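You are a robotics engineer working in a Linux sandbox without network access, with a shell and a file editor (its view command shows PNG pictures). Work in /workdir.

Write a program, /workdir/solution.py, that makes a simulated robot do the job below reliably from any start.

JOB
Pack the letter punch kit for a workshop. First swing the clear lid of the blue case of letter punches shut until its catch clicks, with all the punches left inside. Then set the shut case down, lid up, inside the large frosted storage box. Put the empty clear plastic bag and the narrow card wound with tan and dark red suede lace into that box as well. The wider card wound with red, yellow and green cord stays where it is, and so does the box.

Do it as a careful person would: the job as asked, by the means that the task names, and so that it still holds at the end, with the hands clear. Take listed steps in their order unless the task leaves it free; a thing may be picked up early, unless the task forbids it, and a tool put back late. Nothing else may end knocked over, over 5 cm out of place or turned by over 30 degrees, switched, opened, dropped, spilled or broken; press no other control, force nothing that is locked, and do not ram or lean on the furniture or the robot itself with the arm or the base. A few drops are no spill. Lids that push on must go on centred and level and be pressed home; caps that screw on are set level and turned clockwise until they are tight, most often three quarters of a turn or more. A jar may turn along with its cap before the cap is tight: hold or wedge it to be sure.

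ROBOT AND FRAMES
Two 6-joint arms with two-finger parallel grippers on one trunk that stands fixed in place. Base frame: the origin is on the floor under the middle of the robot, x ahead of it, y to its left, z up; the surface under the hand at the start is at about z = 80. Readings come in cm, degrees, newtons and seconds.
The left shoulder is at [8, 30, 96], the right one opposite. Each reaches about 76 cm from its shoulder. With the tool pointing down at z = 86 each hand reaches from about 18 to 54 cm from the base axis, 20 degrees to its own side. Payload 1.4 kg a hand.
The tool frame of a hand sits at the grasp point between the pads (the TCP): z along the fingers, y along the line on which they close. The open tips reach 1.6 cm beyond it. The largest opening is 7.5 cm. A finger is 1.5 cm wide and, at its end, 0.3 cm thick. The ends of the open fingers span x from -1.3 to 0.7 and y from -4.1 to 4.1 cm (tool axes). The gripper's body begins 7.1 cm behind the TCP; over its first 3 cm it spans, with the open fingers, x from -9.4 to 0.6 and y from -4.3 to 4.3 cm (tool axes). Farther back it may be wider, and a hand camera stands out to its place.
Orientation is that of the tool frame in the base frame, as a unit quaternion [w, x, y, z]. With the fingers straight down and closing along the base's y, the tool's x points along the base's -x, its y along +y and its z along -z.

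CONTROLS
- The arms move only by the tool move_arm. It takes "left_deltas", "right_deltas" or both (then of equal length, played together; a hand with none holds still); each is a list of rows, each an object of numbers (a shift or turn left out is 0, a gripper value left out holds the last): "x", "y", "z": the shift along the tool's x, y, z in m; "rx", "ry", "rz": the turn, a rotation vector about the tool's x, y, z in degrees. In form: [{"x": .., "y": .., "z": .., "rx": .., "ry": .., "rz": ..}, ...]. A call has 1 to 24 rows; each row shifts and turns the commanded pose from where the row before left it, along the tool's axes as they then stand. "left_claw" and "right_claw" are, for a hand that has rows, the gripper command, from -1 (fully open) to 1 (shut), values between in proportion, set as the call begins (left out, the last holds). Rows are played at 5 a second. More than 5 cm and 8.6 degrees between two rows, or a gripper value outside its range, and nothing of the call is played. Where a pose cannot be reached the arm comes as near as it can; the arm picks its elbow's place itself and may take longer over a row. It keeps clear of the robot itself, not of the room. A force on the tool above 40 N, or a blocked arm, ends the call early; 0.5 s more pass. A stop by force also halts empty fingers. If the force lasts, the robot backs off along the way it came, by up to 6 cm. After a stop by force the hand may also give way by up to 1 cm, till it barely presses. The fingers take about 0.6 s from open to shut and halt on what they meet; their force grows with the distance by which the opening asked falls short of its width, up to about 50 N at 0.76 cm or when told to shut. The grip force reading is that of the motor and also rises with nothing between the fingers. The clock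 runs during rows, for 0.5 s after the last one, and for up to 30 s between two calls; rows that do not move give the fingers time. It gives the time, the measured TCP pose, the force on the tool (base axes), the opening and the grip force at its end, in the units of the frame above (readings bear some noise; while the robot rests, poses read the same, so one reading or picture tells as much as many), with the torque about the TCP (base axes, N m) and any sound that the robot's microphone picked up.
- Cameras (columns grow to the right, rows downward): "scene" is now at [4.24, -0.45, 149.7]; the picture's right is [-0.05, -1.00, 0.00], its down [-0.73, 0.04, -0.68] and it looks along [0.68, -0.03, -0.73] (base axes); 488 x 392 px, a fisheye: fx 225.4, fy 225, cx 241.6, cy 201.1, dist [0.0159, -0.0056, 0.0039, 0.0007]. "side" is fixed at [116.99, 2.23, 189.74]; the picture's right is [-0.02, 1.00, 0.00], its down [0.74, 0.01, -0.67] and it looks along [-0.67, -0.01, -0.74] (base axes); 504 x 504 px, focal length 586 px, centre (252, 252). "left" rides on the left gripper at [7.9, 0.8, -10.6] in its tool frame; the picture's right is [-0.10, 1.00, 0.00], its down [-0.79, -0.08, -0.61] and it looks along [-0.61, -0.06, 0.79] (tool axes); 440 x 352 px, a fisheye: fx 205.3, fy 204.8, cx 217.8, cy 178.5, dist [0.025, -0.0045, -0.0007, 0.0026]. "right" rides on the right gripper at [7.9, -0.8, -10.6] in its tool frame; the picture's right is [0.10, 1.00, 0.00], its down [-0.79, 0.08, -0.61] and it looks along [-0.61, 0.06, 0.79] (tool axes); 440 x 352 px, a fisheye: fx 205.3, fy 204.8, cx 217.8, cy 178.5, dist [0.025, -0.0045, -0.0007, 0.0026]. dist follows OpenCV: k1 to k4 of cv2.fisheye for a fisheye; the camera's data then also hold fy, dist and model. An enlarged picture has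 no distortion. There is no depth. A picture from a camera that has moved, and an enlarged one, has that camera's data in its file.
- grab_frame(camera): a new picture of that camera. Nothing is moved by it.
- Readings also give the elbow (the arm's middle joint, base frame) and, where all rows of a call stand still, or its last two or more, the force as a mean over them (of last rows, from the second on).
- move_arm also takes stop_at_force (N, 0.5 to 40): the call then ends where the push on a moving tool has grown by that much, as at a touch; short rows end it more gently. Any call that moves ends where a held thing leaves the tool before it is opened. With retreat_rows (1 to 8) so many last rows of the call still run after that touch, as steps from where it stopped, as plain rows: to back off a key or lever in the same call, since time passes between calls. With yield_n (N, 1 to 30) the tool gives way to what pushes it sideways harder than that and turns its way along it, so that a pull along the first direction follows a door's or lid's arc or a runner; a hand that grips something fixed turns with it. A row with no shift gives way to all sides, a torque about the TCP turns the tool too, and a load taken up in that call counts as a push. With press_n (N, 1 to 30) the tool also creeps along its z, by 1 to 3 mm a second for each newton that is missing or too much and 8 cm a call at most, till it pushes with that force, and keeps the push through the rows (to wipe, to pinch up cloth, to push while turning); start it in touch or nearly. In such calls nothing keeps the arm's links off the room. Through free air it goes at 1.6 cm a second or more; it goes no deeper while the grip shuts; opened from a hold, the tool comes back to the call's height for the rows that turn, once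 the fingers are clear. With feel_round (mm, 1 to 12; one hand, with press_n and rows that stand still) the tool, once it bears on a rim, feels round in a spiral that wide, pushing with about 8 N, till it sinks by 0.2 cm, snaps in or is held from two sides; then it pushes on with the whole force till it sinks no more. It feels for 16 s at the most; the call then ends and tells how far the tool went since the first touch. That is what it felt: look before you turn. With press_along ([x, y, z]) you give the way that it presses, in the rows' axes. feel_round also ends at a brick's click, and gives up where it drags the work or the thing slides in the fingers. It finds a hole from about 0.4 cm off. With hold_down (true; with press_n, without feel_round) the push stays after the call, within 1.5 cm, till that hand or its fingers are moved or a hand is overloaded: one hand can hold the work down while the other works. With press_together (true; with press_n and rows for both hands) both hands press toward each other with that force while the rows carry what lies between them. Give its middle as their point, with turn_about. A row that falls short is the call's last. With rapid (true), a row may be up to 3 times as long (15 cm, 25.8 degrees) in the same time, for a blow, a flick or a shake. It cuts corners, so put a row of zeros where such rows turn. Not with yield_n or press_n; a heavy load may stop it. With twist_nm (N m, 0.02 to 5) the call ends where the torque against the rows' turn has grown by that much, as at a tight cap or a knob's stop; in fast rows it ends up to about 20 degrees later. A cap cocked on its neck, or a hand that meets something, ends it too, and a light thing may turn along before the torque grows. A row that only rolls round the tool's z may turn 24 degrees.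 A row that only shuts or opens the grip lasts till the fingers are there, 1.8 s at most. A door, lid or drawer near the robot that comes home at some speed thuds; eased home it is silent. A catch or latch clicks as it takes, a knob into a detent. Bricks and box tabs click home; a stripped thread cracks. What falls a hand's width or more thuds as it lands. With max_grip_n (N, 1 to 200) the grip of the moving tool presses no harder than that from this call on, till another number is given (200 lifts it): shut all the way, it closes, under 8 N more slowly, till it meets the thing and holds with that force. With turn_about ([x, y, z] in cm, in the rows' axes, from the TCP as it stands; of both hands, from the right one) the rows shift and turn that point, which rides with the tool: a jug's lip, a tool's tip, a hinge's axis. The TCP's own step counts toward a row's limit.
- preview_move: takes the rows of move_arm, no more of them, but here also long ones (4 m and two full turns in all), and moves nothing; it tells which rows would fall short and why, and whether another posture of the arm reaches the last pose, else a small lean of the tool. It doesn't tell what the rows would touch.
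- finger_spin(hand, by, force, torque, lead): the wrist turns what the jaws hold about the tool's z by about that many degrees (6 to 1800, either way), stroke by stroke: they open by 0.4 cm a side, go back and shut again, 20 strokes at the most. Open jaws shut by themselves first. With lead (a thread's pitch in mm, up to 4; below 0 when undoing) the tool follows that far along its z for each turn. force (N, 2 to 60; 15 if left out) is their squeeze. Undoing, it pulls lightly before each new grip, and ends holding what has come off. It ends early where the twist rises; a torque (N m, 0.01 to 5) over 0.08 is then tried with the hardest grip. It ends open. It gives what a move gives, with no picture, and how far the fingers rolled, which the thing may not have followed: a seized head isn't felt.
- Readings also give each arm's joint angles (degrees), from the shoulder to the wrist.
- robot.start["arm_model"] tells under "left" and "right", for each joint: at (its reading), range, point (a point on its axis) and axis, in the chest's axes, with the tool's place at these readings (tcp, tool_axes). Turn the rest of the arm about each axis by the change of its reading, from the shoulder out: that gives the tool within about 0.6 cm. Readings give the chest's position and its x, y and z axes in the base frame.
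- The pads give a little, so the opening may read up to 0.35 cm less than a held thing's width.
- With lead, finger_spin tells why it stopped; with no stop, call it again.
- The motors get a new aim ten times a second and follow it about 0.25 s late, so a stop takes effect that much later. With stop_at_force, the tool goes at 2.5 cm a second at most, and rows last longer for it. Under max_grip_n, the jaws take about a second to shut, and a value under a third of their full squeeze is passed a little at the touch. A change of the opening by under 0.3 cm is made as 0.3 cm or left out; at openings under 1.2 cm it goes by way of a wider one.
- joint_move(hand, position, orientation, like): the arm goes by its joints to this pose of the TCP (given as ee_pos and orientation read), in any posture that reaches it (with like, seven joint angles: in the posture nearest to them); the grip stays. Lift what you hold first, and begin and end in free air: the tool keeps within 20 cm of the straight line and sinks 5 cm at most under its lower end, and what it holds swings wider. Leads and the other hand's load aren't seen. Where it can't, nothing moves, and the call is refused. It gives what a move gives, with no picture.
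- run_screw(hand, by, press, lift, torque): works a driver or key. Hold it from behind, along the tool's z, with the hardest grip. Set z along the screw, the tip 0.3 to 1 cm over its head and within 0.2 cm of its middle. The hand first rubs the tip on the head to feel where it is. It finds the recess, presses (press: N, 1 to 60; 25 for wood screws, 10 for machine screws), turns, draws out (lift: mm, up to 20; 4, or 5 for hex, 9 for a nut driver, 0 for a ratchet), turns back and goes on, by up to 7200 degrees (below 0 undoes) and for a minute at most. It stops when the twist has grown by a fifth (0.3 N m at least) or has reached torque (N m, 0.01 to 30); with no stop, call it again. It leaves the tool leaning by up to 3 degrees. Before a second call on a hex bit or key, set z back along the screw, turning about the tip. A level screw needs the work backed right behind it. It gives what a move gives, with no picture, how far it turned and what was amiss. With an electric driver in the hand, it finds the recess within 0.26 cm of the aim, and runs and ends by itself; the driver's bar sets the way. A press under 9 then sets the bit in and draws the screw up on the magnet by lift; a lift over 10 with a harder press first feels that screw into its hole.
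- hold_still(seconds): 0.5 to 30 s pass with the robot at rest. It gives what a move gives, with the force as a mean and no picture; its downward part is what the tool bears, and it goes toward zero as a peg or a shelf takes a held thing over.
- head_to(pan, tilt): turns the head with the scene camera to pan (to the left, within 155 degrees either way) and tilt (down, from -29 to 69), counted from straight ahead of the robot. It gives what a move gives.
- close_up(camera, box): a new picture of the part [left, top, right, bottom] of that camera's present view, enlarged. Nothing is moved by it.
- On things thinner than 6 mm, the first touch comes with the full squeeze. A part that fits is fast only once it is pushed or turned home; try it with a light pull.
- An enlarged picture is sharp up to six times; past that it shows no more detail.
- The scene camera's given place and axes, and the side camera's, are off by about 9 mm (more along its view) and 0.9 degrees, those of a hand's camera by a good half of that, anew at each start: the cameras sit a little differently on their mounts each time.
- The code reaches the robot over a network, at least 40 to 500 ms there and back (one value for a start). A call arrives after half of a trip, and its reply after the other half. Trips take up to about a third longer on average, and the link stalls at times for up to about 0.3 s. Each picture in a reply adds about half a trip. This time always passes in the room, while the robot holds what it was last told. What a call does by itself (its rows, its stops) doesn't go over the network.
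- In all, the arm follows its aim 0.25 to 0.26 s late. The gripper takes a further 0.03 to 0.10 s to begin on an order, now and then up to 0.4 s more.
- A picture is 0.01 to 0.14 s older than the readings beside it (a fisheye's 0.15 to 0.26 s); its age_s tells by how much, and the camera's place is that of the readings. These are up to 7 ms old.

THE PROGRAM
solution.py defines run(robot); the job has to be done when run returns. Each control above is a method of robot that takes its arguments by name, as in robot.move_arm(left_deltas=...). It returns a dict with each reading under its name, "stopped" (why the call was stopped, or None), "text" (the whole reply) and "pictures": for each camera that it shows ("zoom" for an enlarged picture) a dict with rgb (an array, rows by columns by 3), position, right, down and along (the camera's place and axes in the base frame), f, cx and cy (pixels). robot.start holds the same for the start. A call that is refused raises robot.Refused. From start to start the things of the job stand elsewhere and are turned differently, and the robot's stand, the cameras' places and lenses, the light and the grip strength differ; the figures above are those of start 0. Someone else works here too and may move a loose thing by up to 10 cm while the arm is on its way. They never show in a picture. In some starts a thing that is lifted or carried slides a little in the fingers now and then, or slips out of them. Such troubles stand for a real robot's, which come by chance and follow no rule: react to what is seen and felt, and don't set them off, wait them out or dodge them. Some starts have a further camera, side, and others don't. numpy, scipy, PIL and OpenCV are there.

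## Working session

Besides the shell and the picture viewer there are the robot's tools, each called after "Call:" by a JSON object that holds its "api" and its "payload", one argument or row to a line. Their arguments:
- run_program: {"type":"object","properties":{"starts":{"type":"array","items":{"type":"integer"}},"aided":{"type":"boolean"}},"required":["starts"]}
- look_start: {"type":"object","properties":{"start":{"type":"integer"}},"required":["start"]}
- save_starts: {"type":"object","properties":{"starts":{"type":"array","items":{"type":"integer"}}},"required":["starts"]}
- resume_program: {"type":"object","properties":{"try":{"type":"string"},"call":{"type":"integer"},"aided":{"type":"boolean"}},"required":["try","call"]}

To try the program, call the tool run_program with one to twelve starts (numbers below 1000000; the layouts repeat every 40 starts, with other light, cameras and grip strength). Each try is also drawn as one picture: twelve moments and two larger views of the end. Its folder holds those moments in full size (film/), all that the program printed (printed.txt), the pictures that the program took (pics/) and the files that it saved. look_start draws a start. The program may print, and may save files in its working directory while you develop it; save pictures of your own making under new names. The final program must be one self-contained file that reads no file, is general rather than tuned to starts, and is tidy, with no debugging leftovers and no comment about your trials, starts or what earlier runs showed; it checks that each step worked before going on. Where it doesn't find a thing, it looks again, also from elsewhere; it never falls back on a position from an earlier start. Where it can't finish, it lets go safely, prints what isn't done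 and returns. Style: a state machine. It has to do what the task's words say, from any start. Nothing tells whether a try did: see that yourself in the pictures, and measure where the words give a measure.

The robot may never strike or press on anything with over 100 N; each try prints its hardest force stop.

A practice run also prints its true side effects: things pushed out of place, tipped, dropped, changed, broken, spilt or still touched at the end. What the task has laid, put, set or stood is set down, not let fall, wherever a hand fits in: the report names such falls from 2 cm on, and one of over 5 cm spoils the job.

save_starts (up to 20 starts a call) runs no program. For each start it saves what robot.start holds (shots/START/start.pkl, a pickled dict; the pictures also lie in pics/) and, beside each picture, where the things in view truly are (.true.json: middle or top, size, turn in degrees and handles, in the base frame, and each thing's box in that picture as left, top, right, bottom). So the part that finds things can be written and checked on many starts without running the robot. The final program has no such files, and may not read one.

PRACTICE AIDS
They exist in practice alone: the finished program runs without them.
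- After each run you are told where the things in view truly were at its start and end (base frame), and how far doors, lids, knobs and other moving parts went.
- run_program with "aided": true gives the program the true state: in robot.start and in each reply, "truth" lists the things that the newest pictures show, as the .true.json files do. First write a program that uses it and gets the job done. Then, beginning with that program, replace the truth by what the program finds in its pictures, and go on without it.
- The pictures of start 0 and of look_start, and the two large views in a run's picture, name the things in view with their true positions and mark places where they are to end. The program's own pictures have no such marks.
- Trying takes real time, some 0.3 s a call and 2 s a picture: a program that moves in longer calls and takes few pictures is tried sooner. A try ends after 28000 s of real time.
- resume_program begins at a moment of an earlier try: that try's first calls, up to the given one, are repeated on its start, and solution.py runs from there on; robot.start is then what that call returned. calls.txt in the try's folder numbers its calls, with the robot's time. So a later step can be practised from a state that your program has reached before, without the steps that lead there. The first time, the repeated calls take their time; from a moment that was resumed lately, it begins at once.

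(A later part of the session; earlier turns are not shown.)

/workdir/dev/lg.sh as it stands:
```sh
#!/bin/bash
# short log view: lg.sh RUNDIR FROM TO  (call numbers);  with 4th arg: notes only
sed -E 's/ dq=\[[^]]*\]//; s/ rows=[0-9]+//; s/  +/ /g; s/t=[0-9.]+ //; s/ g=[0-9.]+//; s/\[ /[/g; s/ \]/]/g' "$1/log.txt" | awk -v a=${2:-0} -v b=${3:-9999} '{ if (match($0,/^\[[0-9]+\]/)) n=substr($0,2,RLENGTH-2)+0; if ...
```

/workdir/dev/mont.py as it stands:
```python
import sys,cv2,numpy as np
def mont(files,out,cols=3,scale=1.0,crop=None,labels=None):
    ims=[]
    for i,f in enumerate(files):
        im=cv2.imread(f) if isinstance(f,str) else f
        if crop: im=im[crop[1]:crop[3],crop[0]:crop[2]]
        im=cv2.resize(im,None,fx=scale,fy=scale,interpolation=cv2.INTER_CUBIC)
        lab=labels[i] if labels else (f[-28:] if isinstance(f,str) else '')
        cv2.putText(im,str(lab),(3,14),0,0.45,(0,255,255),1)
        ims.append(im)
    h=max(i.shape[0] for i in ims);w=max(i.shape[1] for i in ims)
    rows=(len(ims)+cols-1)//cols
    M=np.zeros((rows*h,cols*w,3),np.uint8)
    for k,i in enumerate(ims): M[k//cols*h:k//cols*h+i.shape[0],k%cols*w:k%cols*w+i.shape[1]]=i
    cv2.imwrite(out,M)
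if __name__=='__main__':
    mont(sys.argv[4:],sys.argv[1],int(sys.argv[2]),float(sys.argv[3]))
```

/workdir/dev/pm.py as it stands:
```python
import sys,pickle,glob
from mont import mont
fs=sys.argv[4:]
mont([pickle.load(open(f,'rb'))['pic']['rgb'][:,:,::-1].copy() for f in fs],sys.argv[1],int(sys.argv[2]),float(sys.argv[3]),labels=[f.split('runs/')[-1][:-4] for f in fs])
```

Call:
{"api": "run_program", "payload": {
  "starts": [3,14,45,47,48,49,52,55,57,58,78,63],
  "aided": true
}}

```text
start 3: the program ran to its end; ended at 471 s after 238 calls; force stops 0; side effects: none; picture: runs/015_start3/film.png
truly, at the start (base frame, cm): punch case lid middle [49.1, -15.0, 85.7], turned to 105.0 degrees (shut 0.0, open 105.0); letter punch case middle [42.3, -15.0, 81.4], turned -90.0 degrees; frosted storage box top [37.8, -55.5, 80.3], turned 85.0 degrees; clear cord bag middle [42.5, 4.0, 81.2]; frosted storage box middle [37.8, -55.5, 85.2], turned 85.0 degrees; suede lace card middle [48.9, 23.7, 81.2], turned 69.0 degrees; letter punch middle [40.5, -22.5, 82.6], turned -90.0 degrees; letter punch middle [42.5, -22.5, 82.6], turned -90.0 degrees; letter punch middle [40.5, -21.0, 82.6], turned -90.0 degrees; letter punch middle [42.5, -21.0, 82.6], turned -90.0 degrees; letter punch middle [40.5, -19.5, 82.6], turned -90.0 degrees; letter punch middle [42.5, -19.5, 82.6], turned -90.0 degrees; letter punch middle [44.5, -19.5, 82.6], turned -90.0 degrees; letter punch middle [40.5, -18.0, 82.6], turned -90.0 degrees; letter punch middle [42.5, -18.0, 82.6], turned -90.0 degrees; letter punch middle [44.5, -18.0, 82.6], turned -90.0 degrees
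truly, at the end (base frame, cm): punch case lid middle [36.5, -61.5, 85.1], turned to -0.0 degrees (shut 0.0, open 105.0); letter punch case middle [36.7, -61.5, 81.8], turned 85.0 degrees; frosted storage box top [37.8, -55.5, 80.3], turned 85.0 degrees; clear cord bag middle [39.1, -46.1, 80.8]; frosted storage box middle [37.8, -55.5, 85.2], turned 85.0 degrees; suede lace card middle [39.6, -47.1, 81.8], turned -12.0 degrees; letter punch middle [35.2, -53.8, 83.0], turned 85.0 degrees; letter punch middle [35.0, -55.3, 83.0], turned 85.0 degrees; letter punch middle [34.6, -59.8, 83.0], turned 85.0 degrees; letter punch middle [34.5, -61.3, 83.0], turned 84.0 degrees; letter punch middle [37.2, -54.0, 83.0], turned 85.0 degrees; letter punch middle [37.1, -55.5, 83.0], turned 85.0 degrees; letter punch middle [36.9, -57.0, 83.0], turned 85.0 degrees; letter punch middle [39.2, -54.2, 83.0], turned 85.0 degrees; letter punch middle [39.1, -55.7, 83.0], turned 85.0 degrees; letter punch middle [38.9, -57.2, 83.0], turned 85.0 degrees
truly, parts that move: punch case lid turns from 0 (shut) to 105 (open) degrees: 105 at the start, -0 to 105 on the way, -0 at the end; coil winder crank turns from 0 (shut) to 360 (open) degrees: 0 at the start, 0 to 0 on the way, 0 at the end; copper wire reel turns from 0 (shut) to 360 (open) degrees: 0 at the start, 0 to 0 on the way, 0 at the end; spray bottle trigger turns from 0 (shut) to 20 (open) degrees: -0 at the start, -0 to -0 on the way, -0 at the end; ultrasonic cleaner lid turns from 0 (shut) to 98 (open) degrees: -0 at the start, -0 to -0 on the way, -0 at the end
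The kit is packed.

start 14: the program ran to its end; ended at 530 s after 260 calls; force stops 0; side effects: none; picture: runs/015_start14/film.png
truly, at the start (base frame, cm): punch case lid middle [49.1, 10.0, 85.7], turned to 105.0 degrees (shut 0.0, open 105.0); letter punch case middle [42.3, 10.0, 81.4], turned -90.0 degrees; frosted storage box top [39.9, -19.5, 80.3], turned 119.0 degrees; clear cord bag middle [42.5, 29.0, 81.2]; frosted storage box middle [39.9, -19.5, 85.2], turned 119.0 degrees; suede lace card middle [35.1, 55.6, 81.2], turned 104.0 degrees; letter punch middle [40.5, 17.5, 82.6], turned -90.0 degrees; letter punch middle [42.5, 17.5, 82.6], turned -90.0 degrees; letter punch middle [44.5, 17.5, 82.6], turned -90.0 degrees; letter punch middle [40.5, 16.0, 82.6], turned -90.0 degrees; letter punch middle [42.5, 16.0, 82.6], turned -90.0 degrees; letter punch middle [44.5, 16.0, 82.6], turned -90.0 degrees; letter punch middle [40.5, 14.5, 82.6], turned -90.0 degrees; letter punch middle [42.5, 14.5, 82.6], turned -90.0 degrees; letter punch middle [44.5, 14.5, 82.6], turned -90.0 degrees; letter punch middle [40.5, 13.0, 82.6], turned -90.0 degrees
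truly, at the end (base frame, cm): punch case lid middle [43.2, -24.5, 85.1], turned to -0.0 degrees (shut 0.0, open 105.0); letter punch case middle [43.1, -24.6, 81.8], turned -60.0 degrees; frosted storage box top [39.9, -19.5, 80.3], turned 119.0 degrees; clear cord bag middle [37.4, -11.3, 81.0]; frosted storage box middle [39.9, -19.5, 85.2], turned 119.0 degrees; suede lace card middle [35.6, -11.4, 81.8], turned 27.0 degrees
truly, parts that move: punch case lid turns from 0 (shut) to 105 (open) degrees: 105 at the start, -0 to 105 on the way, -0 at the end; coil winder crank turns from 0 (shut) to 360 (open) degrees: 0 at the start, 0 to 0 on the way, 0 at the end; copper wire reel turns from 0 (shut) to 360 (open) degrees: 0 at the start, 0 to 0 on the way, 0 at the end; spray bottle trigger turns from 0 (shut) to 20 (open) degrees: -0 at the start, -0 to -0 on the way, -0 at the end
The kit is packed.

start 45: the program ran to its end; ended at 473 s after 214 calls; force stops 0; side effects: none; picture: runs/015_start45/film.png
truly, at the start (base frame, cm): punch case lid middle [49.1, 5.0, 85.7], turned to 105.0 degrees (shut 0.0, open 105.0); letter punch case middle [42.3, 5.0, 81.4], turned -90.0 degrees; frosted storage box top [39.5, -27.2, 80.3], turned 106.0 degrees; clear cord bag middle [42.5, 24.0, 81.2]; frosted storage box middle [39.5, -27.2, 85.2], turned 106.0 degrees; suede lace card middle [38.3, 45.8, 81.2], turned -118.0 degrees; letter punch middle [40.5, 12.5, 82.6], turned -90.0 degrees; letter punch middle [42.5, 12.5, 82.6], turned -90.0 degrees; letter punch middle [44.5, 12.5, 82.6], turned -90.0 degrees; letter punch middle [40.5, 11.0, 82.6], turned -90.0 degrees; letter punch middle [42.5, 11.0, 82.6], turned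 -90.0 degrees; letter punch middle [44.5, 11.0, 82.6], turned -90.0 degrees; letter punch middle [40.5, 9.5, 82.6], turned -90.0 degrees; letter punch middle [42.5, 9.5, 82.6], turned -90.0 degrees; letter punch middle [44.5, 9.5, 82.6], turned -90.0 degrees; letter punch middle [40.5, 8.0, 82.6], turned -90.0 degrees
truly, at the end (base frame, cm): punch case lid middle [41.3, -31.9, 85.1], turned to -0.0 degrees (shut 0.0, open 105.0); letter punch case middle [41.2, -32.0, 81.8], turned -74.0 degrees; frosted storage box top [39.5, -27.2, 80.3], turned 106.0 degrees; clear cord bag middle [36.0, -18.8, 81.9]; frosted storage box middle [39.5, -27.2, 85.2], turned 106.0 degrees; suede lace card middle [38.3, 45.8, 81.2], turned -118.0 degrees; letter punch middle [41.5, -39.7, 83.0], turned -74.0 degrees; letter punch middle [41.1, -38.3, 83.0], turned -74.0 degrees; letter punch middle [40.6, -36.8, 83.0], turned -74.0 degrees; letter punch middle [40.2, -35.4, 83.0], turned -74.0 degrees; letter punch middle [39.8, -33.9, 83.0], turned -74.0 degrees; letter punch middle [39.4, -32.5, 83.0], turned -74.0 degrees; letter punch middle [39.0, -31.0, 83.0], turned -74.0 degrees; letter punch middle [43.4, -39.2, 83.0], turned -74.0 degrees; letter punch middle [43.0, -37.7, 83.0], turned -74.0 degrees; letter punch middle [38.6, -29.6, 83.0], turned -74.0 degrees
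truly, parts that move: punch case lid turns from 0 (shut) to 105 (open) degrees: 105 at the start, -0 to 105 on the way, -0 at the end
Not done: the card was not seen in the box

start 47: the program ran to its end; ended at 596 s after 316 calls; force stops 0; side effects: none; picture: runs/015_start47/film.png
truly, at the start (base frame, cm): punch case lid middle [49.1, 5.0, 85.7], turned to 105.0 degrees (shut 0.0, open 105.0); letter punch case middle [42.3, 5.0, 81.4], turned -90.0 degrees; frosted storage box top [37.7, -22.8, 80.3], turned -86.0 degrees; clear cord bag middle [42.5, 24.0, 81.2]; frosted storage box middle [37.7, -22.8, 85.2], turned -86.0 degrees; suede lace card middle [47.9, 49.5, 81.2], turned -175.0 degrees; letter punch middle [40.5, 12.5, 82.6], turned -90.0 degrees; letter punch middle [42.5, 12.5, 82.6], turned -90.0 degrees; letter punch middle [44.5, 12.5, 82.6], turned -90.0 degrees; letter punch middle [40.5, 11.0, 82.6], turned -90.0 degrees; letter punch middle [42.5, 11.0, 82.6], turned -90.0 degrees; letter punch middle [44.5, 11.0, 82.6], turned -90.0 degrees; letter punch middle [40.5, 9.5, 82.6], turned -90.0 degrees; letter punch middle [42.5, 9.5, 82.6], turned -90.0 degrees; letter punch middle [44.5, 9.5, 82.6], turned -90.0 degrees; letter punch middle [40.5, 8.0, 82.6], turned -90.0 degrees
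truly, at the end (base frame, cm): punch case lid middle [38.0, -16.7, 85.1], turned to -0.0 degrees (shut 0.0, open 105.0); letter punch case middle [38.1, -16.7, 81.8], turned 94.0 degrees; frosted storage box top [37.7, -22.8, 80.3], turned -86.0 degrees; clear cord bag middle [41.5, -32.8, 80.9]; frosted storage box middle [37.7, -22.8, 85.2], turned -86.0 degrees; suede lace card middle [38.3, -30.9, 81.7], turned 177.0 degrees
truly, parts that move: punch case lid turns from 0 (shut) to 105 (open) degrees: 105 at the start, -0 to 105 on the way, -0 at the end; coil winder crank turns from 0 (shut) to 360 (open) degrees: 0 at the start, 0 to 0 on the way, 0 at the end; spray bottle trigger turns from 0 (shut) to 20 (open) degrees: -0 at the start, -0 to -0 on the way, -0 at the end; ultrasonic cleaner lid turns from 0 (shut) to 98 (open) degrees: -0 at the start, -0 to -0 on the way, -0 at the end; ultrasonic cleaner start key slides from 0 (shut) to 2 (open) mm: -0 at the start, -0 to -0 on the way, -0 at the end
The kit is packed.

start 48: the program ran to its end; ended at 487 s after 267 calls; force stops 0; side effects: none; picture: runs/015_start48/film.png
truly, at the start (base frame, cm): punch case lid middle [44.1, 0.0, 85.7], turned to 105.0 degrees (shut 0.0, open 105.0); letter punch case middle [37.3, 0.0, 81.4], turned -90.0 degrees; frosted storage box top [37.1, -28.7, 80.3], turned 102.0 degrees; clear cord bag middle [37.5, 19.0, 81.2]; frosted storage box middle [37.1, -28.7, 85.2], turned 102.0 degrees; suede lace card middle [31.4, 43.2, 81.2], turned -143.0 degrees; letter punch middle [39.5, 7.5, 82.6], turned -90.0 degrees; letter punch middle [37.5, 7.5, 82.6], turned -90.0 degrees; letter punch middle [39.5, -7.5, 82.6], turned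 -90.0 degrees; letter punch middle [35.5, 7.5, 82.6], turned -90.0 degrees; letter punch middle [37.5, -7.5, 82.6], turned -90.0 degrees; letter punch middle [35.5, -7.5, 82.6], turned -90.0 degrees; copper ring middle [57.2, 44.5, 80.7], turned -90.0 degrees; letter punch middle [39.5, 6.0, 82.6], turned -90.0 degrees; letter punch middle [37.5, 6.0, 82.6], turned -90.0 degrees; letter punch middle [39.5, -6.0, 82.6], turned -90.0 degrees
truly, at the end (base frame, cm): punch case lid middle [35.9, -22.3, 85.1], turned to -0.0 degrees (shut 0.0, open 105.0); letter punch case middle [36.1, -22.2, 81.8], turned 102.0 degrees; frosted storage box top [37.2, -28.8, 80.3], turned 102.0 degrees; clear cord bag middle [34.7, -33.0, 84.0]; frosted storage box middle [37.2, -28.8, 85.2], turned 102.0 degrees; suede lace card middle [39.0, -38.7, 81.6], turned 10.0 degrees; letter punch middle [35.5, -30.0, 83.0], turned 102.0 degrees; letter punch middle [35.2, -28.6, 83.0], turned 102.0 degrees; letter punch middle [34.8, -27.1, 83.0], turned 102.0 degrees; letter punch middle [34.5, -25.6, 83.0], turned 102.0 degrees; letter punch middle [34.2, -24.1, 83.0], turned 102.0 degrees
truly, parts that move: punch case lid turns from 0 (shut) to 105 (open) degrees: 105 at the start, -0 to 105 on the way, -0 at the end; spray bottle trigger turns from 0 (shut) to 20 (open) degrees: -0 at the start, -0 to -0 on the way, -0 at the end; ultrasonic cleaner start key slides from 0 (shut) to 2 (open) mm: -0 at the start, -0 to -0 on the way, -0 at the end; coil winder crank turns from 0 (shut) to 360 (open) degrees: 0 at the start, 0 to 0 on the way, 0 at the end; copper wire reel turns from 0 (shut) to 360 (open) degrees: 0 at the start, 0 to 0 on the way, 0 at the end
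The kit is packed.

start 49: the program ran to its end; ended at 487 s after 251 calls; force stops 0; side effects: none; picture: runs/015_start49/film.png
truly, at the start (base frame, cm): punch case lid middle [44.1, 5.0, 85.7], turned to 105.0 degrees (shut 0.0, open 105.0); letter punch case middle [37.3, 5.0, 81.4], turned -90.0 degrees; frosted storage box top [36.6, -28.3, 80.3], turned -84.0 degrees; clear cord bag middle [37.5, 24.0, 81.2]; frosted storage box middle [36.6, -28.3, 85.2], turned -84.0 degrees; suede lace card middle [31.6, 43.2, 81.2], turned 54.0 degrees; letter punch middle [39.5, 12.5, 82.6], turned -90.0 degrees; letter punch middle [37.5, 12.5, 82.6], turned -90.0 degrees; letter punch middle [35.5, 12.5, 82.6], turned -90.0 degrees; letter punch middle [39.5, 11.0, 82.6], turned -90.0 degrees; letter punch middle [37.5, 11.0, 82.6], turned -90.0 degrees; letter punch middle [35.5, 11.0, 82.6], turned -90.0 degrees; letter punch middle [39.5, 9.5, 82.6], turned -90.0 degrees; letter punch middle [37.5, 9.5, 82.6], turned -90.0 degrees; letter punch middle [35.5, 9.5, 82.6], turned -90.0 degrees; letter punch middle [39.5, 8.0, 82.6], turned -90.0 degrees
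truly, at the end (base frame, cm): punch case lid middle [38.2, -34.1, 85.1], turned to -0.0 degrees (shut 0.0, open 105.0); letter punch case middle [38.3, -34.1, 81.8], turned 97.0 degrees; frosted storage box top [36.6, -28.3, 80.3], turned -84.0 degrees; clear cord bag middle [39.8, -17.5, 81.8]; frosted storage box middle [36.6, -28.3, 85.2], turned -84.0 degrees; suede lace card middle [35.0, -18.7, 81.6], turned 180.0 degrees; letter punch middle [37.0, -41.8, 83.0], turned 97.0 degrees; letter punch middle [36.8, -40.3, 83.0], turned 97.0 degrees; letter punch middle [36.7, -38.8, 83.0], turned 97.0 degrees; letter punch middle [36.5, -37.3, 83.0], turned 96.0 degrees; letter punch middle [36.3, -35.8, 83.0], turned 96.0 degrees; letter punch middle [39.0, -41.6, 83.0], turned 97.0 degrees; letter punch middle [38.9, -40.1, 83.0], turned 97.0 degrees; letter punch middle [36.1, -34.4, 83.0], turned 97.0 degrees; letter punch middle [38.7, -38.6, 83.0], turned 97.0 degrees; letter punch middle [36.0, -32.9, 83.0], turned 97.0 degrees
truly, parts that move: punch case lid turns from 0 (shut) to 105 (open) degrees: 105 at the start, -0 to 105 on the way, -0 at the end; coil winder crank turns from 0 (shut) to 360 (open) degrees: 0 at the start, 0 to 0 on the way, 0 at the end
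The kit is packed.

start 52: the program ran to its end; ended at 590 s after 316 calls; force stops 0; side effects: none; picture: runs/015_start52/film.png
truly, at the start (base frame, cm): punch case lid middle [49.1, 0.0, 85.7], turned to 105.0 degrees (shut 0.0, open 105.0); letter punch case middle [42.3, 0.0, 81.4], turned -90.0 degrees; frosted storage box top [39.7, -29.2, 80.3], turned 88.0 degrees; clear cord bag middle [42.5, 19.0, 81.2]; frosted storage box middle [39.7, -29.2, 85.2], turned 88.0 degrees; suede lace card middle [47.8, 36.0, 81.2], turned -115.0 degrees; letter punch middle [40.5, -7.5, 82.6], turned -90.0 degrees; letter punch middle [40.5, 7.5, 82.6], turned -90.0 degrees; letter punch middle [42.5, -7.5, 82.6], turned -90.0 degrees; letter punch middle [42.5, 7.5, 82.6], turned -90.0 degrees; letter punch middle [44.5, -7.5, 82.6], turned -90.0 degrees; letter punch middle [44.5, 7.5, 82.6], turned -90.0 degrees; letter punch middle [40.5, -6.0, 82.6], turned -90.0 degrees; letter punch middle [40.5, 6.0, 82.6], turned -90.0 degrees; letter punch middle [42.5, -6.0, 82.6], turned -90.0 degrees; letter punch middle [42.5, 6.0, 82.6], turned -90.0 degrees
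truly, at the end (base frame, cm): punch case lid middle [41.3, -35.4, 85.1], turned to -0.0 degrees (shut 0.0, open 105.0); letter punch case middle [41.5, -35.4, 81.8], turned 88.0 degrees; frosted storage box top [39.7, -29.2, 80.3], turned 88.0 degrees; clear cord bag middle [44.4, -22.0, 81.3]; frosted storage box middle [39.7, -29.2, 85.2], turned 88.0 degrees; suede lace card middle [39.7, -20.4, 81.6], turned 171.0 degrees; letter punch middle [39.0, -42.8, 83.0], turned 88.0 degrees; letter punch middle [39.0, -41.3, 83.0], turned 88.0 degrees; letter punch middle [39.1, -39.8, 83.0], turned 88.0 degrees; letter punch middle [41.0, -42.9, 83.0], turned 88.0 degrees; letter punch middle [41.1, -41.4, 83.0], turned 88.0 degrees; letter punch middle [43.0, -43.0, 83.0], turned 88.0 degrees
truly, parts that move: punch case lid turns from 0 (shut) to 105 (open) degrees: 105 at the start, -0 to 105 on the way, -0 at the end; coil winder crank turns from 0 (shut) to 360 (open) degrees: 0 at the start, 0 to 0 on the way, 0 at the end; copper wire reel turns from 0 (shut) to 360 (open) degrees: 0 at the start, 0 to 0 on the way, 0 at the end; ultrasonic cleaner start key slides from 0 (shut) to 2 (open) mm: -0 at the start, -0 to -0 on the way, -0 at the end; spray bottle trigger turns from 0 (shut) to 20 (open) degrees: -0 at the start, -0 to -0 on the way, -0 at the end
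The kit is packed.

start 55: the program ran to its end; ended at 450 s after 242 calls; force stops 0; side effects: none; picture: runs/015_start55/film.png
truly, at the start (base frame, cm): punch case lid middle [44.1, 0.0, 85.7], turned to 105.0 degrees (shut 0.0, open 105.0); letter punch case middle [37.3, 0.0, 81.4], turned -90.0 degrees; frosted storage box top [37.5, -30.0, 80.3], turned -90.0 degrees; clear cord bag middle [37.5, 19.0, 81.2]; frosted storage box middle [37.5, -30.0, 85.2], turned -90.0 degrees; suede lace card middle [37.6, 36.9, 81.2], turned -47.0 degrees; letter punch middle [39.5, -7.5, 82.6], turned -90.0 degrees; letter punch middle [37.5, -7.5, 82.6], turned -90.0 degrees; letter punch middle [35.5, -7.5, 82.6], turned -90.0 degrees; letter punch middle [39.5, 7.5, 82.6], turned -90.0 degrees; letter punch middle [37.5, 7.5, 82.6], turned -90.0 degrees; letter punch middle [35.5, 7.5, 82.6], turned -90.0 degrees; copper ring middle [57.2, 44.5, 80.7], turned -90.0 degrees; letter punch middle [39.5, -6.0, 82.6], turned -90.0 degrees; letter punch middle [37.5, -6.0, 82.6], turned -90.0 degrees; letter punch middle [35.5, -6.0, 82.6], turned -90.0 degrees
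truly, at the end (base frame, cm): punch case lid middle [37.3, -23.8, 85.1], turned to -0.0 degrees (shut 0.0, open 105.0); letter punch case middle [37.1, -23.8, 81.8], turned -92.0 degrees; clear cord bag middle [39.9, -40.2, 80.9]; frosted storage box middle [37.5, -30.0, 85.2], turned -90.0 degrees; suede lace card middle [38.5, -39.1, 82.0], turned 178.0 degrees; letter punch middle [35.1, -31.3, 83.0], turned -92.0 degrees; letter punch middle [35.1, -29.8, 83.0], turned -91.0 degrees; letter punch middle [37.1, -31.4, 83.0], turned -92.0 degrees; letter punch middle [35.2, -28.3, 83.0], turned -91.0 degrees; letter punch middle [37.1, -29.9, 83.0], turned -92.0 degrees; letter punch middle [35.2, -26.8, 83.0], turned -92.0 degrees
truly, parts that move: punch case lid turns from 0 (shut) to 105 (open) degrees: 105 at the start, -0 to 105 on the way, -0 at the end; coil winder crank turns from 0 (shut) to 360 (open) degrees: 0 at the start, 0 to 0 on the way, 0 at the end; copper wire reel turns from 0 (shut) to 360 (open) degrees: 0 at the start, 0 to 0 on the way, 0 at the end; spray bottle trigger turns from 0 (shut) to 20 (open) degrees: -0 at the start, -0 to -0 on the way, -0 at the end
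The kit is packed.

start 57: the program ran to its end; ended at 383 s after 161 calls; force stops 0; side effects: letter punch case was let fall 4 cm into its place; picture: runs/015_start57/film.png
truly, at the start (base frame, cm): punch case lid middle [54.1, 0.0, 85.7], turned to 105.0 degrees (shut 0.0, open 105.0); letter punch case middle [47.3, 0.0, 81.4], turned -90.0 degrees; frosted storage box top [44.9, -30.1, 80.3], turned -90.0 degrees; clear cord bag middle [47.5, 19.0, 81.2]; frosted storage box middle [44.9, -30.1, 85.2], turned -90.0 degrees; suede lace card middle [39.2, 44.2, 81.2], turned 96.0 degrees; letter punch middle [45.5, 7.5, 82.6], turned -90.0 degrees; letter punch middle [45.5, -7.5, 82.6], turned -90.0 degrees; letter punch middle [47.5, 7.5, 82.6], turned -90.0 degrees; letter punch middle [47.5, -7.5, 82.6], turned -90.0 degrees; letter punch middle [49.5, 7.5, 82.6], turned -90.0 degrees; letter punch middle [49.5, -7.5, 82.6], turned -90.0 degrees; letter punch middle [45.5, 6.0, 82.6], turned -90.0 degrees; letter punch middle [45.5, -6.0, 82.6], turned -90.0 degrees; letter punch middle [47.5, 6.0, 82.6], turned -90.0 degrees; letter punch middle [47.5, -6.0, 82.6], turned -90.0 degrees
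truly, at the end (base frame, cm): punch case lid middle [45.6, 1.2, 84.7], turned to -0.0 degrees (shut 0.0, open 105.0); letter punch case middle [45.6, 1.1, 81.4], turned 9.0 degrees; frosted storage box top [44.9, -30.1, 80.3], turned -90.0 degrees; clear cord bag middle [47.5, 19.0, 81.2]; frosted storage box middle [44.9, -30.1, 85.2], turned -90.0 degrees; suede lace card middle [39.2, 44.2, 81.2], turned 96.0 degrees
truly, parts that move: punch case lid turns from 0 (shut) to 105 (open) degrees: 105 at the start, -0 to 105 on the way, -0 at the end; coil winder crank turns from 0 (shut) to 360 (open) degrees: 0 at the start, 0 to 0 on the way, 0 at the end; copper wire reel turns from 0 (shut) to 360 (open) degrees: 0 at the start, 0 to 0 on the way, 0 at the end
Not done: the case was not seen in the box; the bag was not seen in the box; the card was not seen in the box

start 58: the program ran to its end; ended at 434 s after 206 calls; force stops 0; side effects: none; picture: runs/015_start58/film.png
truly, at the start (base frame, cm): punch case lid middle [44.1, 0.0, 85.7], turned to 105.0 degrees (shut 0.0, open 105.0); letter punch case middle [37.3, 0.0, 81.4], turned -90.0 degrees; frosted storage box top [39.9, -30.1, 80.3], turned -90.0 degrees; clear cord bag middle [37.5, 19.0, 81.2]; frosted storage box middle [39.9, -30.1, 85.2], turned -90.0 degrees; suede lace card middle [46.3, 36.8, 81.2], turned 76.0 degrees; letter punch middle [39.5, 7.5, 82.6], turned -90.0 degrees; letter punch middle [39.5, -7.5, 82.6], turned -90.0 degrees; letter punch middle [37.5, 7.5, 82.6], turned -90.0 degrees; letter punch middle [37.5, -7.5, 82.6], turned -90.0 degrees; letter punch middle [35.5, 7.5, 82.6], turned -90.0 degrees; letter punch middle [35.5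, -7.5, 82.6], turned -90.0 degrees; copper ring middle [57.2, 44.5, 80.7], turned -90.0 degrees; letter punch middle [39.5, 6.0, 82.6], turned -90.0 degrees; letter punch middle [39.5, -6.0, 82.6], turned -90.0 degrees; letter punch middle [37.5, 6.0, 82.6], turned -90.0 degrees
truly, at the end (base frame, cm): punch case lid middle [39.9, -23.6, 85.1], turned to -0.0 degrees (shut 0.0, open 105.0); letter punch case middle [40.1, -23.6, 81.8], turned 89.0 degrees; frosted storage box top [39.9, -30.1, 80.3], turned -90.0 degrees; clear cord bag middle [36.4, -39.8, 81.2]; frosted storage box middle [39.9, -30.1, 85.2], turned -90.0 degrees; suede lace card middle [40.6, -39.1, 81.7], turned 179.0 degrees; letter punch middle [37.7, -31.0, 83.0], turned 89.0 degrees
truly, parts that move: punch case lid turns from 0 (shut) to 105 (open) degrees: 105 at the start, -0 to 105 on the way, -0 at the end; spray bottle trigger turns from 0 (shut) to 20 (open) degrees: -0 at the start, -0 to -0 on the way, -0 at the end
The kit is packed.

start 78: the program ran to its end; ended at 617 s after 343 calls; force stops 0; side effects: none; picture: runs/015_start78/film.png
truly, at the start (base frame, cm): punch case lid middle [54.1, 0.0, 85.7], turned to 105.0 degrees (shut 0.0, open 105.0); letter punch case middle [47.3, 0.0, 81.4], turned -90.0 degrees; frosted storage box top [48.7, -32.0, 80.3], turned -97.0 degrees; clear cord bag middle [47.5, 19.0, 81.2]; frosted storage box middle [48.7, -32.0, 85.2], turned -97.0 degrees; suede lace card middle [43.7, 38.8, 81.2], turned -39.0 degrees; letter punch middle [45.5, 7.5, 82.6], turned -90.0 degrees; letter punch middle [47.5, 7.5, 82.6], turned -90.0 degrees; letter punch middle [49.5, 7.5, 82.6], turned -90.0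 degrees; letter punch middle [45.5, 6.0, 82.6], turned -90.0 degrees; letter punch middle [47.5, 6.0, 82.6], turned -90.0 degrees; letter punch middle [49.5, 6.0, 82.6], turned -90.0 degrees; letter punch middle [45.5, 4.5, 82.6], turned -90.0 degrees; letter punch middle [47.5, 4.5, 82.6], turned -90.0 degrees; letter punch middle [45.5, -7.5, 82.6], turned -90.0 degrees; letter punch middle [49.5, 4.5, 82.6], turned -90.0 degrees
truly, at the end (base frame, cm): punch case lid middle [48.4, -38.2, 85.1], turned to -0.0 degrees (shut 0.0, open 105.0); letter punch case middle [48.6, -38.2, 81.8], turned 83.0 degrees; frosted storage box top [48.7, -32.0, 80.3], turned -97.0 degrees; clear cord bag middle [44.0, -22.7, 83.1]; frosted storage box middle [48.7, -32.0, 85.2], turned -97.0 degrees; suede lace card middle [49.8, -22.8, 81.6], turned -12.0 degrees; letter punch middle [45.5, -45.4, 83.0], turned 83.0 degrees; letter punch middle [45.7, -43.9, 83.0], turned 83.0 degrees
truly, parts that move: punch case lid turns from 0 (shut) to 105 (open) degrees: 105 at the start, -0 to 105 on the way, -0 at the end; coil winder crank turns from 0 (shut) to 360 (open) degrees: 0 at the start, 0 to 0 on the way, 0 at the end; copper wire reel turns from 0 (shut) to 360 (open) degrees: 0 at the start, 0 to 0 on the way, 0 at the end; spray bottle trigger turns from 0 (shut) to 20 (open) degrees: -0 at the start, -0 to -0 on the way, -0 at the end
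The kit is packed.

start 63: the program ran to its end; ended at 682 s after 329 calls; force stops 0; side effects: none; picture: runs/015_start63/film.png
truly, at the start (base frame, cm): punch case lid middle [49.1, 10.0, 85.7], turned to 105.0 degrees (shut 0.0, open 105.0); letter punch case middle [42.3, 10.0, 81.4], turned -90.0 degrees; frosted storage box top [37.2, -17.5, 80.3], turned 94.0 degrees; clear cord bag middle [42.5, 29.0, 81.2]; frosted storage box middle [37.2, -17.5, 85.2], turned 94.0 degrees; suede lace card middle [46.8, 52.7, 81.2], turned 156.0 degrees; letter punch middle [40.5, 17.5, 82.6], turned -90.0 degrees; letter punch middle [42.5, 17.5, 82.6], turned -90.0 degrees; letter punch middle [44.5, 17.5, 82.6], turned -90.0 degrees; letter punch middle [40.5, 16.0, 82.6], turned -90.0 degrees; letter punch middle [42.5, 16.0, 82.6], turned -90.0 degrees; letter punch middle [44.5, 16.0, 82.6], turned -90.0 degrees; letter punch middle [40.5, 14.5, 82.6], turned -90.0 degrees; letter punch middle [42.5, 14.5, 82.6], turned -90.0 degrees; letter punch middle [44.5, 14.5, 82.6], turned -90.0 degrees; letter punch middle [40.5, 13.0, 82.6], turned -90.0 degrees
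truly, at the end (base frame, cm): punch case lid middle [37.4, -10.7, 85.1], turned to -0.0 degrees (shut 0.0, open 105.0); letter punch case middle [37.6, -10.7, 81.8], turned 93.0 degrees; frosted storage box top [37.2, -17.5, 80.3], turned 94.0 degrees; clear cord bag middle [34.4, -25.8, 81.0]; frosted storage box middle [37.2, -17.5, 85.2], turned 94.0 degrees; suede lace card middle [37.8, -26.5, 81.7], turned -180.0 degrees
truly, parts that move: punch case lid turns from 0 (shut) to 105 (open) degrees: 105 at the start, -0 to 105 on the way, -0 at the end; coil winder crank turns from 0 (shut) to 360 (open) degrees: 0 at the start, 0 to 0 on the way, 0 at the end; copper wire reel turns from 0 (shut) to 360 (open) degrees: 0 at the start, 0 to 0 on the way, 0 at the end; spray bottle trigger turns from 0 (shut) to 20 (open) degrees: -0 at the start, -0 to -0 on the way, -0 at the end; ultrasonic cleaner lid turns from 0 (shut) to 98 (open) degrees: -0 at the start, -0 to -0 on the way, -0 at the end; ultrasonic cleaner start key slides from 0 (shut) to 2 (open) mm: -0 at the start, -0 to -0 on the way, -0 at the end
The kit is packed.
```

```bash
cd /workdir; W=210 dev/lg.sh runs/015_start57 28 120 | grep -vE "^ > (box|bag|card|film) [0-9]" | head -130
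```

```text
[28] left p=[46.15, 4.28, 87.04] lag=[0.03 0.32 0.75] [-0.5 -0.2 -0.1] w=0.0 
[29] left p=[46.36, 4.15, 86.63] lag=[0.24 0.19 1.34] [-0.6 -0.8 -0.] w=0.0 ['heard: click']
== SURVEY
[30] left p=[45.92, 4.61, 95.37] lag=[-0.2 0.65 -0.63] [0.6 0.7 0.] w=0.0 
[31] left p=[29.02, 24.71, 99.0] lag=[-0.17 0.41 0.] [0.1 -0.2 0.1] w=0.0 
[32] left p=[3.77, 54.04, 98.93] lag=[-0.14 0.12 -0.07] [-0.3 -0. -0.3] w=0.0 
[33] pic scene TRUTH LID [[47.5, 0.1, 84.7], -0.0]
 > case 0.37 <43.52 -2.07 80.00 y24.6> 0.85 <46.16 -0.54 80.00 y-0.6> 0.81
== DECIDE
== PLAN
 > plan case 0.58 0.99
[37] left p=[3.73, 54.08, 98.95] lag=[-0.04 0.04 0.02] [0.2 0. 0.1] w=7.46 
== APPROACH case left src [46.2 -0.5 80.] -1 tgt [46. 0. 80.] 105 table tilt 35
[38] left p=[30.11, 28.52, 98.93] lag=[0.26 0.43 -0.05] [-0.1 -0.2 0.4] w=7.46 
[39] left p=[46.42, 0.11, 96.06] lag=[0.26 0.65 0.06] [0.4 -0.5 0.7] w=7.46 
 > hand wide 0.48 <55.49 -7.13 80.00 y-1.6>
== SURVEY
[42] left p=[29.92, 28.75, 98.87] lag=[0.1 0.66 -0.13] [0.3 0.1 0.4] w=7.46 
[43] left p=[3.85, 53.97, 98.92] lag=[-0.06 0.05 -0.08] [0.2 0. 0.2] w=7.46 
 > case 0.37 <43.54 -2.03 80.00 y24.4> 0.85 <46.16 -0.54 80.00 y-0.6> 0.80
== DECIDE
== PLAN
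 > plan case 0.58 0.99
[48] left p=[3.83, 54.02, 98.95] lag=[-0.02 0.05 0.03] [-0. -0. 0.1] w=7.46 
== APPROACH case left src [46.2 -0.5 80.] -1 tgt [46. 0. 80.] 105 table tilt 35
[49] left p=[30.15, 28.27, 99.01] lag=[0.32 0.16 0.03] [-0.2 0. 0.1] w=7.46 
[50] left p=[46.04, -0.12, 96.37] lag=[-0.12 0.42 0.37] [0.4 -0.2 0.5] w=7.46 
 > hand wide 0.49 <55.41 -9.30 80.00 y-1.1>
== SURVEY
[53] left p=[30.16, 28.28, 98.95] lag=[0.35 0.2 -0.05] [0.2 -0.2 0.3] w=7.46 
[54] left p=[3.99, 53.7, 98.85] lag=[0.08 -0.22 -0.15] [-0.1 -0.1 0.1] w=7.46 
 > case 0.37 <43.51 -2.06 80.00 y24.5> 0.85 <46.16 -0.54 80.00 y-0.5> 0.78
== DECIDE
== PLAN
 > plan case 0.58 0.99
[59] left p=[3.98, 53.75, 98.88] lag=[-0.01 0.05 0.03] [0.2 0. 0.1] w=7.46 
== APPROACH case left src [46.2 -0.5 80.] 0 tgt [46. 0. 80.] 105 table tilt 35
[60] left p=[29.82, 28.55, 98.78] lag=[0.06 0.44 -0.18] [0. 0.1 0.] w=7.46 
[61] left p=[45.94, 0.24, 96.11] lag=[-0.22 0.78 0.11] [0.5 0.1 0.4] w=7.46 
 > hand wide 0.49 <55.35 -9.26 80.00 y-0.7>
== SURVEY
[64] left p=[29.95, 28.48, 98.92] lag=[0.13 0.36 -0.08] [0.3 0.1 0.2] w=7.46 
[65] left p=[4.08, 53.98, 99.22] lag=[0.17 0.06 0.22] [0.4 0.1 -0.1] w=7.46 
 > case 0.37 <43.54 -2.06 80.00 y24.4> 0.85 <46.16 -0.55 80.00 y-0.7> 0.81
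== DECIDE
== PLAN
 > plan case 0.59 0.99
[70] left p=[4.06, 54.02, 99.24] lag=[-0.02 0.04 0.02] [0.1 -0.1 -0.] w=7.46 
== APPROACH case left src [46.2 -0.6 80.] -1 tgt [46. 0. 80.] 105 table tilt 35
[71] left p=[30.09, 28.42, 99.03] lag=[0.27 0.42 -0.02] [-0.5 -0.1 0.4] w=7.46 
[72] left p=[45.9, -0.11, 96.32] lag=[-0.26 0.44 0.32] [0.1 0.1 0.6] w=7.46 
 > hand wide 0.48 <55.36 -9.28 80.00 y-0.9>
== SURVEY
[75] left p=[29.59, 28.09, 99.04] lag=[-0.22 0.04 0.04] [-0.1 -0.1 0.4] w=7.46 
[76] left p=[3.67, 53.98, 99.08] lag=[-0.24 0.06 0.08] [-0.2 0.1 0.3] w=7.46 
 > case 0.37 <43.55 -2.07 80.00 y24.5> 0.85 <46.16 -0.55 80.00 y-0.6> 0.78
== DECIDE
== PLAN
 > plan case 0.59 0.99
[81] left p=[3.64, 54.03, 99.09] lag=[-0.03 0.05 0.01] [0. 0. 0.] w=7.46 
== APPROACH case left src [46.2 -0.5 80.] -1 tgt [46. 0. 80.] 105 table tilt 35
[82] left p=[30.06, 28.23, 98.87] lag=[0.22 0.06 -0.15] [-0.4 -0.2 -0.2] w=7.46 
[83] left p=[46.13, -0.35, 96.43] lag=[-0.03 0.2 0.43] [0.2 -0.4 0.1] w=7.46 
 > hand wide 0.49 <55.48 -9.44 80.00 y-0.8>
== SURVEY
[86] left p=[29.66, 28.06, 98.79] lag=[-0.15 -0.03 -0.21] [0.2 0.1 -0.3] w=7.46 
[87] left p=[4.01, 54.03, 98.87] lag=[0.1 0.11 -0.13] [0.2 -0.2 -0.6] w=7.46 
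 > case 0.37 <43.52 -2.06 80.00 y24.4> 0.85 <46.16 -0.53 80.00 y-0.6> 0.78
== DECIDE
== PLAN
 > plan case 0.58 0.99
[92] left p=[3.98, 54.05, 98.88] lag=[-0.03 0.02 0.01] [0. -0. 0.1] w=7.46 
== APPROACH case left src [46.2 -0.5 80.] -1 tgt [46. 0. 80.] 105 table tilt 35
[93] left p=[30.01, 28.41, 98.71] lag=[0.18 0.42 -0.26] [-0.6 0.3 0.7] w=7.46 
[94] left p=[46.32, 0.19, 96.34] lag=[0.16 0.72 0.34] [0.3 -0.3 0.9] w=7.46 
 > hand wide 0.55 <47.73 0.41 80.00 y-2.6>
 > hand case 0.58 <47.77 0.33 80.00 y-2.3>
 > hand label 0.86 <47.69 0.28 79.88 y-2.6 t[0. 0.4]>
[98] left p=[48.12, 0.77, 91.98] lag=[0.39 0.49 0.94] [-0.4 -0.8 0.8] w=7.46 
== ALIGN
 > hand label 0.78 <47.72 0.33 79.90 y-2.4 t[-0.5 0.5]>
 > align 4.20 -0.32 [-0.36 -0.4 -2.4] [-0.02 0.95 -0.58]
[101] left p=[48.02, 0.55, 89.45] lag=[0.62 0.67 0.81] [-0.1 -0.6 0.6] w=7.46 
 > hand label 0.78 <47.60 0.15 79.88 y-2.8 t[-0.7 1.1]>
 > align 2.70 -0.25 [-0.29 -0.33 -0.98] [-0.58 0.47 -0.14]
[104] left p=[47.96, 0.32, 88.59] lag=[0.84 0.77 0.92] [-0.1 -0.7 0.5] w=7.46 
 > hand label 0.78 <47.55 0.10 79.90 y-2.9 t[-0.6 1.1]>
 > align 1.60 -0.26 [-0.28 -0.16 -0.92] [-0.43 0.5 -0.12]
[107] left p=[47.72, 0.15, 87.53] lag=[0.89 0.76 0.78] [-0.2 -0.7 0.4] w=7.46 
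 > hand label 0.78 <47.56 0.12 79.86 y-3.0 t[-0.5 1.2]>
 > align 0.80 -0.01 [-0.01 0.02 -0.05] [-0.26 0.59 -0.27]
== GRASP
[110] left p=[47.73, 0.12, 86.93] lag=[0.9 0.72 1.28] [-0.4 -1. 0.5] w=7.46 
[111] left p=[47.73, 0.1, 85.63] lag=[0.92 0.67 1.08] [-0.3 -0.8 0.4] w=7.46 
[112] left p=[47.62, 0.16, 84.49] lag=[0.83 0.69 1.04] [-0.3 -0.7 0.5] w=7.46 
[113] left p=[47.7, 0.02, 83.31] lag=[0.87 0.55 0.96] [-0.4 -0.8 0.4] w=7.46 
[114] left p=[47.67, 0.03, 83.13] lag=[0.84 0.56 0.78] [-0.5 -0.9 0.6] w=7.12 
 > grasped [0.04 -0.12 3.28]
== CARRY
[115] left p=[46.85, 1.05, 97.1] lag=[0.02 1.58 -3.4] [4.4 4.5 1.3] w=6.78 
[116] left p=[46.62, 1.06, 98.29] lag=[-0.21 1.59 -3.61] [4.8 4.9 1.4] w=6.78 
[117] left p=[47.32, 1.84, 100.73] lag=[0. 0. 0.] [0. 0. 0.] w=0.0 stopped in row 16 (left hand): the held thing left the tool; the commanded pose is now the measured one ['heard: thud', 'stopped in row 16 (lef
== RECOVER
[118] left p=[47.31, 1.81, 100.7] lag=[-0.01 -0.03 -0.03] [-0. -0. 0.1] w=7.5 
== SURVEY
[119] left p=[29.92, 26.92, 98.69] lag=[0.23 0.03 -0.31] [0.5 0.8 0.1] w=7.5 
[120] left p=[3.86, 53.63, 99.12] lag=[-0.05 -0.29 0.12] [0.4 0.9 -0.2] w=7.5 
```

```bash
cd /workdir; W=150 dev/lg.sh runs/015_start45 0 999 n | grep -E "^== (SURVEY|SEARCH|GIVE|RECOV)|> card|plan" | head -60
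```

```text
== SURVEY
 > card 0.69 <38.82 48.77 80.00 y-120.3>
== SURVEY
 > card 0.69 <38.82 48.77 80.00 y-120.4>
 > plan case 0.18 1.00
== SURVEY
 > card 0.69 <38.82 48.77 80.00 y-120.4>
 > plan case 1.56 1.56
== SURVEY
 > card 0.69 <38.83 48.77 80.00 y-120.5>
 > plan bag -0.21 0.79
== SURVEY
 > card 0.69 <38.82 48.77 80.00 y-120.5>
 > plan bag 1.09 1.09
== SURVEY
 > card 0.69 <38.83 48.77 80.00 y-120.5>
 > plan card -0.33 -0.00
== GIVE_UP
```

```bash
cd /workdir; W=230 dev/lg.sh runs/015_start57 120 999 | grep -vE "^ > (box|bag|card|film) [0-9]" | head -30; grep -n "TRUTH" runs/015_start57/log.txt | cut -c1-200; cd dev; python3 pm.py view/a.png 3 1.2 $(ls ../runs/015_start57/p0[49]*_left.pkl | sed -n '1p;2p;3p')
```

```text
[120] left p=[3.86, 53.63, 99.12] lag=[-0.05 -0.29 0.12] [0.4 0.9 -0.2] w=7.5 
[121] pic scene TRUTH LID [[47.5, 2.7, 84.7], -0.0] CASE [[47.6, 2.6, 81.4], 10.0, 0]
 > case 0.34 <46.73 1.97 80.00 y-79.8> 0.79 <46.31 2.33 80.00 y99.3> 0.81
== DECIDE
== PLAN
 > plan case 1.51 1.51
[125] right p=[3.89, -53.74, 99.05] lag=[-0.07 -0.13 0.02] [0. 0. 0.] w=7.5 
== SIGHT_BOX
[126] right p=[30.08, -35.73, 98.73] lag=[-0.24 -0.28 -0.09] [-0.1 0.3 -0.1] w=7.5 
[127] right p=[43.09, -38.13, 97.23] lag=[-0.32 -0.28 0.23] [-0.2 -0.1 -0.7] w=7.5 
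 > hand box 0.88 <45.06 -30.23 79.96 y1.3>
== APPROACH case right src [46.3 2.3 80.] 99 tgt [43.6 -23.6 80.3] 179 box tilt 30
[130] right p=[46.24, 2.18, 96.41] lag=[-0.07 -0.15 0.41] [0.2 0.4 0.5] w=7.5 
 > hand wide 0.77 <48.92 2.98 80.00 y100.0>
 > hand case 0.78 <48.04 2.88 80.00 y100.9>
 > hand label 0.87 <47.74 2.65 80.20 y100.5 t[-0.3 0.8]>
[134] right p=[47.76, 2.95, 92.08] lag=[0.07 0.2 0.64] [0.8 -0.3 0.2] w=7.5 
== ALIGN
 > hand label 0.82 <47.81 2.53 80.20 y100.2 t[-0.5 1.4]>
 > align 4.20 -0.17 [-0.02 -0.22 -2.03] [-1.26 -0.09 -0.35]
[138] right p=[47.63, 2.54, 89.93] lag=[-0.03 -0.02 0.52] [0.7 -0.3 0.1] w=7.5 
 > hand label 0.91 <47.68 2.57 80.21 y100.3 t[-0.7 2.6]>
 > align 2.70 0.32 [-0.06 0.27 -1.1] [-1.18 -0.29 0.07]
[141] right p=[47.65, 2.78, 89.22] lag=[0.04 -0.05 0.9] [0.9 -0.5 0.1] w=7.5 
 > hand label 0.84 <47.61 2.66 80.15 y100.4 t[-0.6 2.8]>
 > align 1.60 0.25 [-0.17 0.17 -1.22] [-1.49 -0.02 0.05]
[144] right p=[47.48, 2.93, 87.99] lag=[0.04 -0.07 0.9] [0.7 -0.6 0.3] w=7.5 
 > hand label 0.75 <47.61 2.68 80.15 y100.3 t[-0.7 2.7]>
 > align 0.80 0.06 [-0.01 0.06 -0.05] [-1.22 -0.22 -0.21]
== GRASP
5:[5] pic left  TRUTH LID [[54.1, 0.0, 85.7], 105.0] CASE [[47.3, 0.0, 81.4], -90.0, 0] BAG [[47.5, 19.0, 81.2], 84.6] BOX [[44.9, -30.1, 85.2], -90.0, 0] CARD [[39.2, 44.2, 81.2], 96.0, 0]
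40:[33] pic scene  TRUTH LID [[47.5, 0.1, 84.7], -0.0]
193:[121] pic scene  TRUTH LID [[47.5, 2.7, 84.7], -0.0] CASE [[47.6, 2.6, 81.4], 10.0, 0]
249:[158] pic scene  TRUTH LID [[45.6, 1.2, 84.7], -0.0] CASE [[45.6, 1.1, 81.4], 9.0, 0]
```

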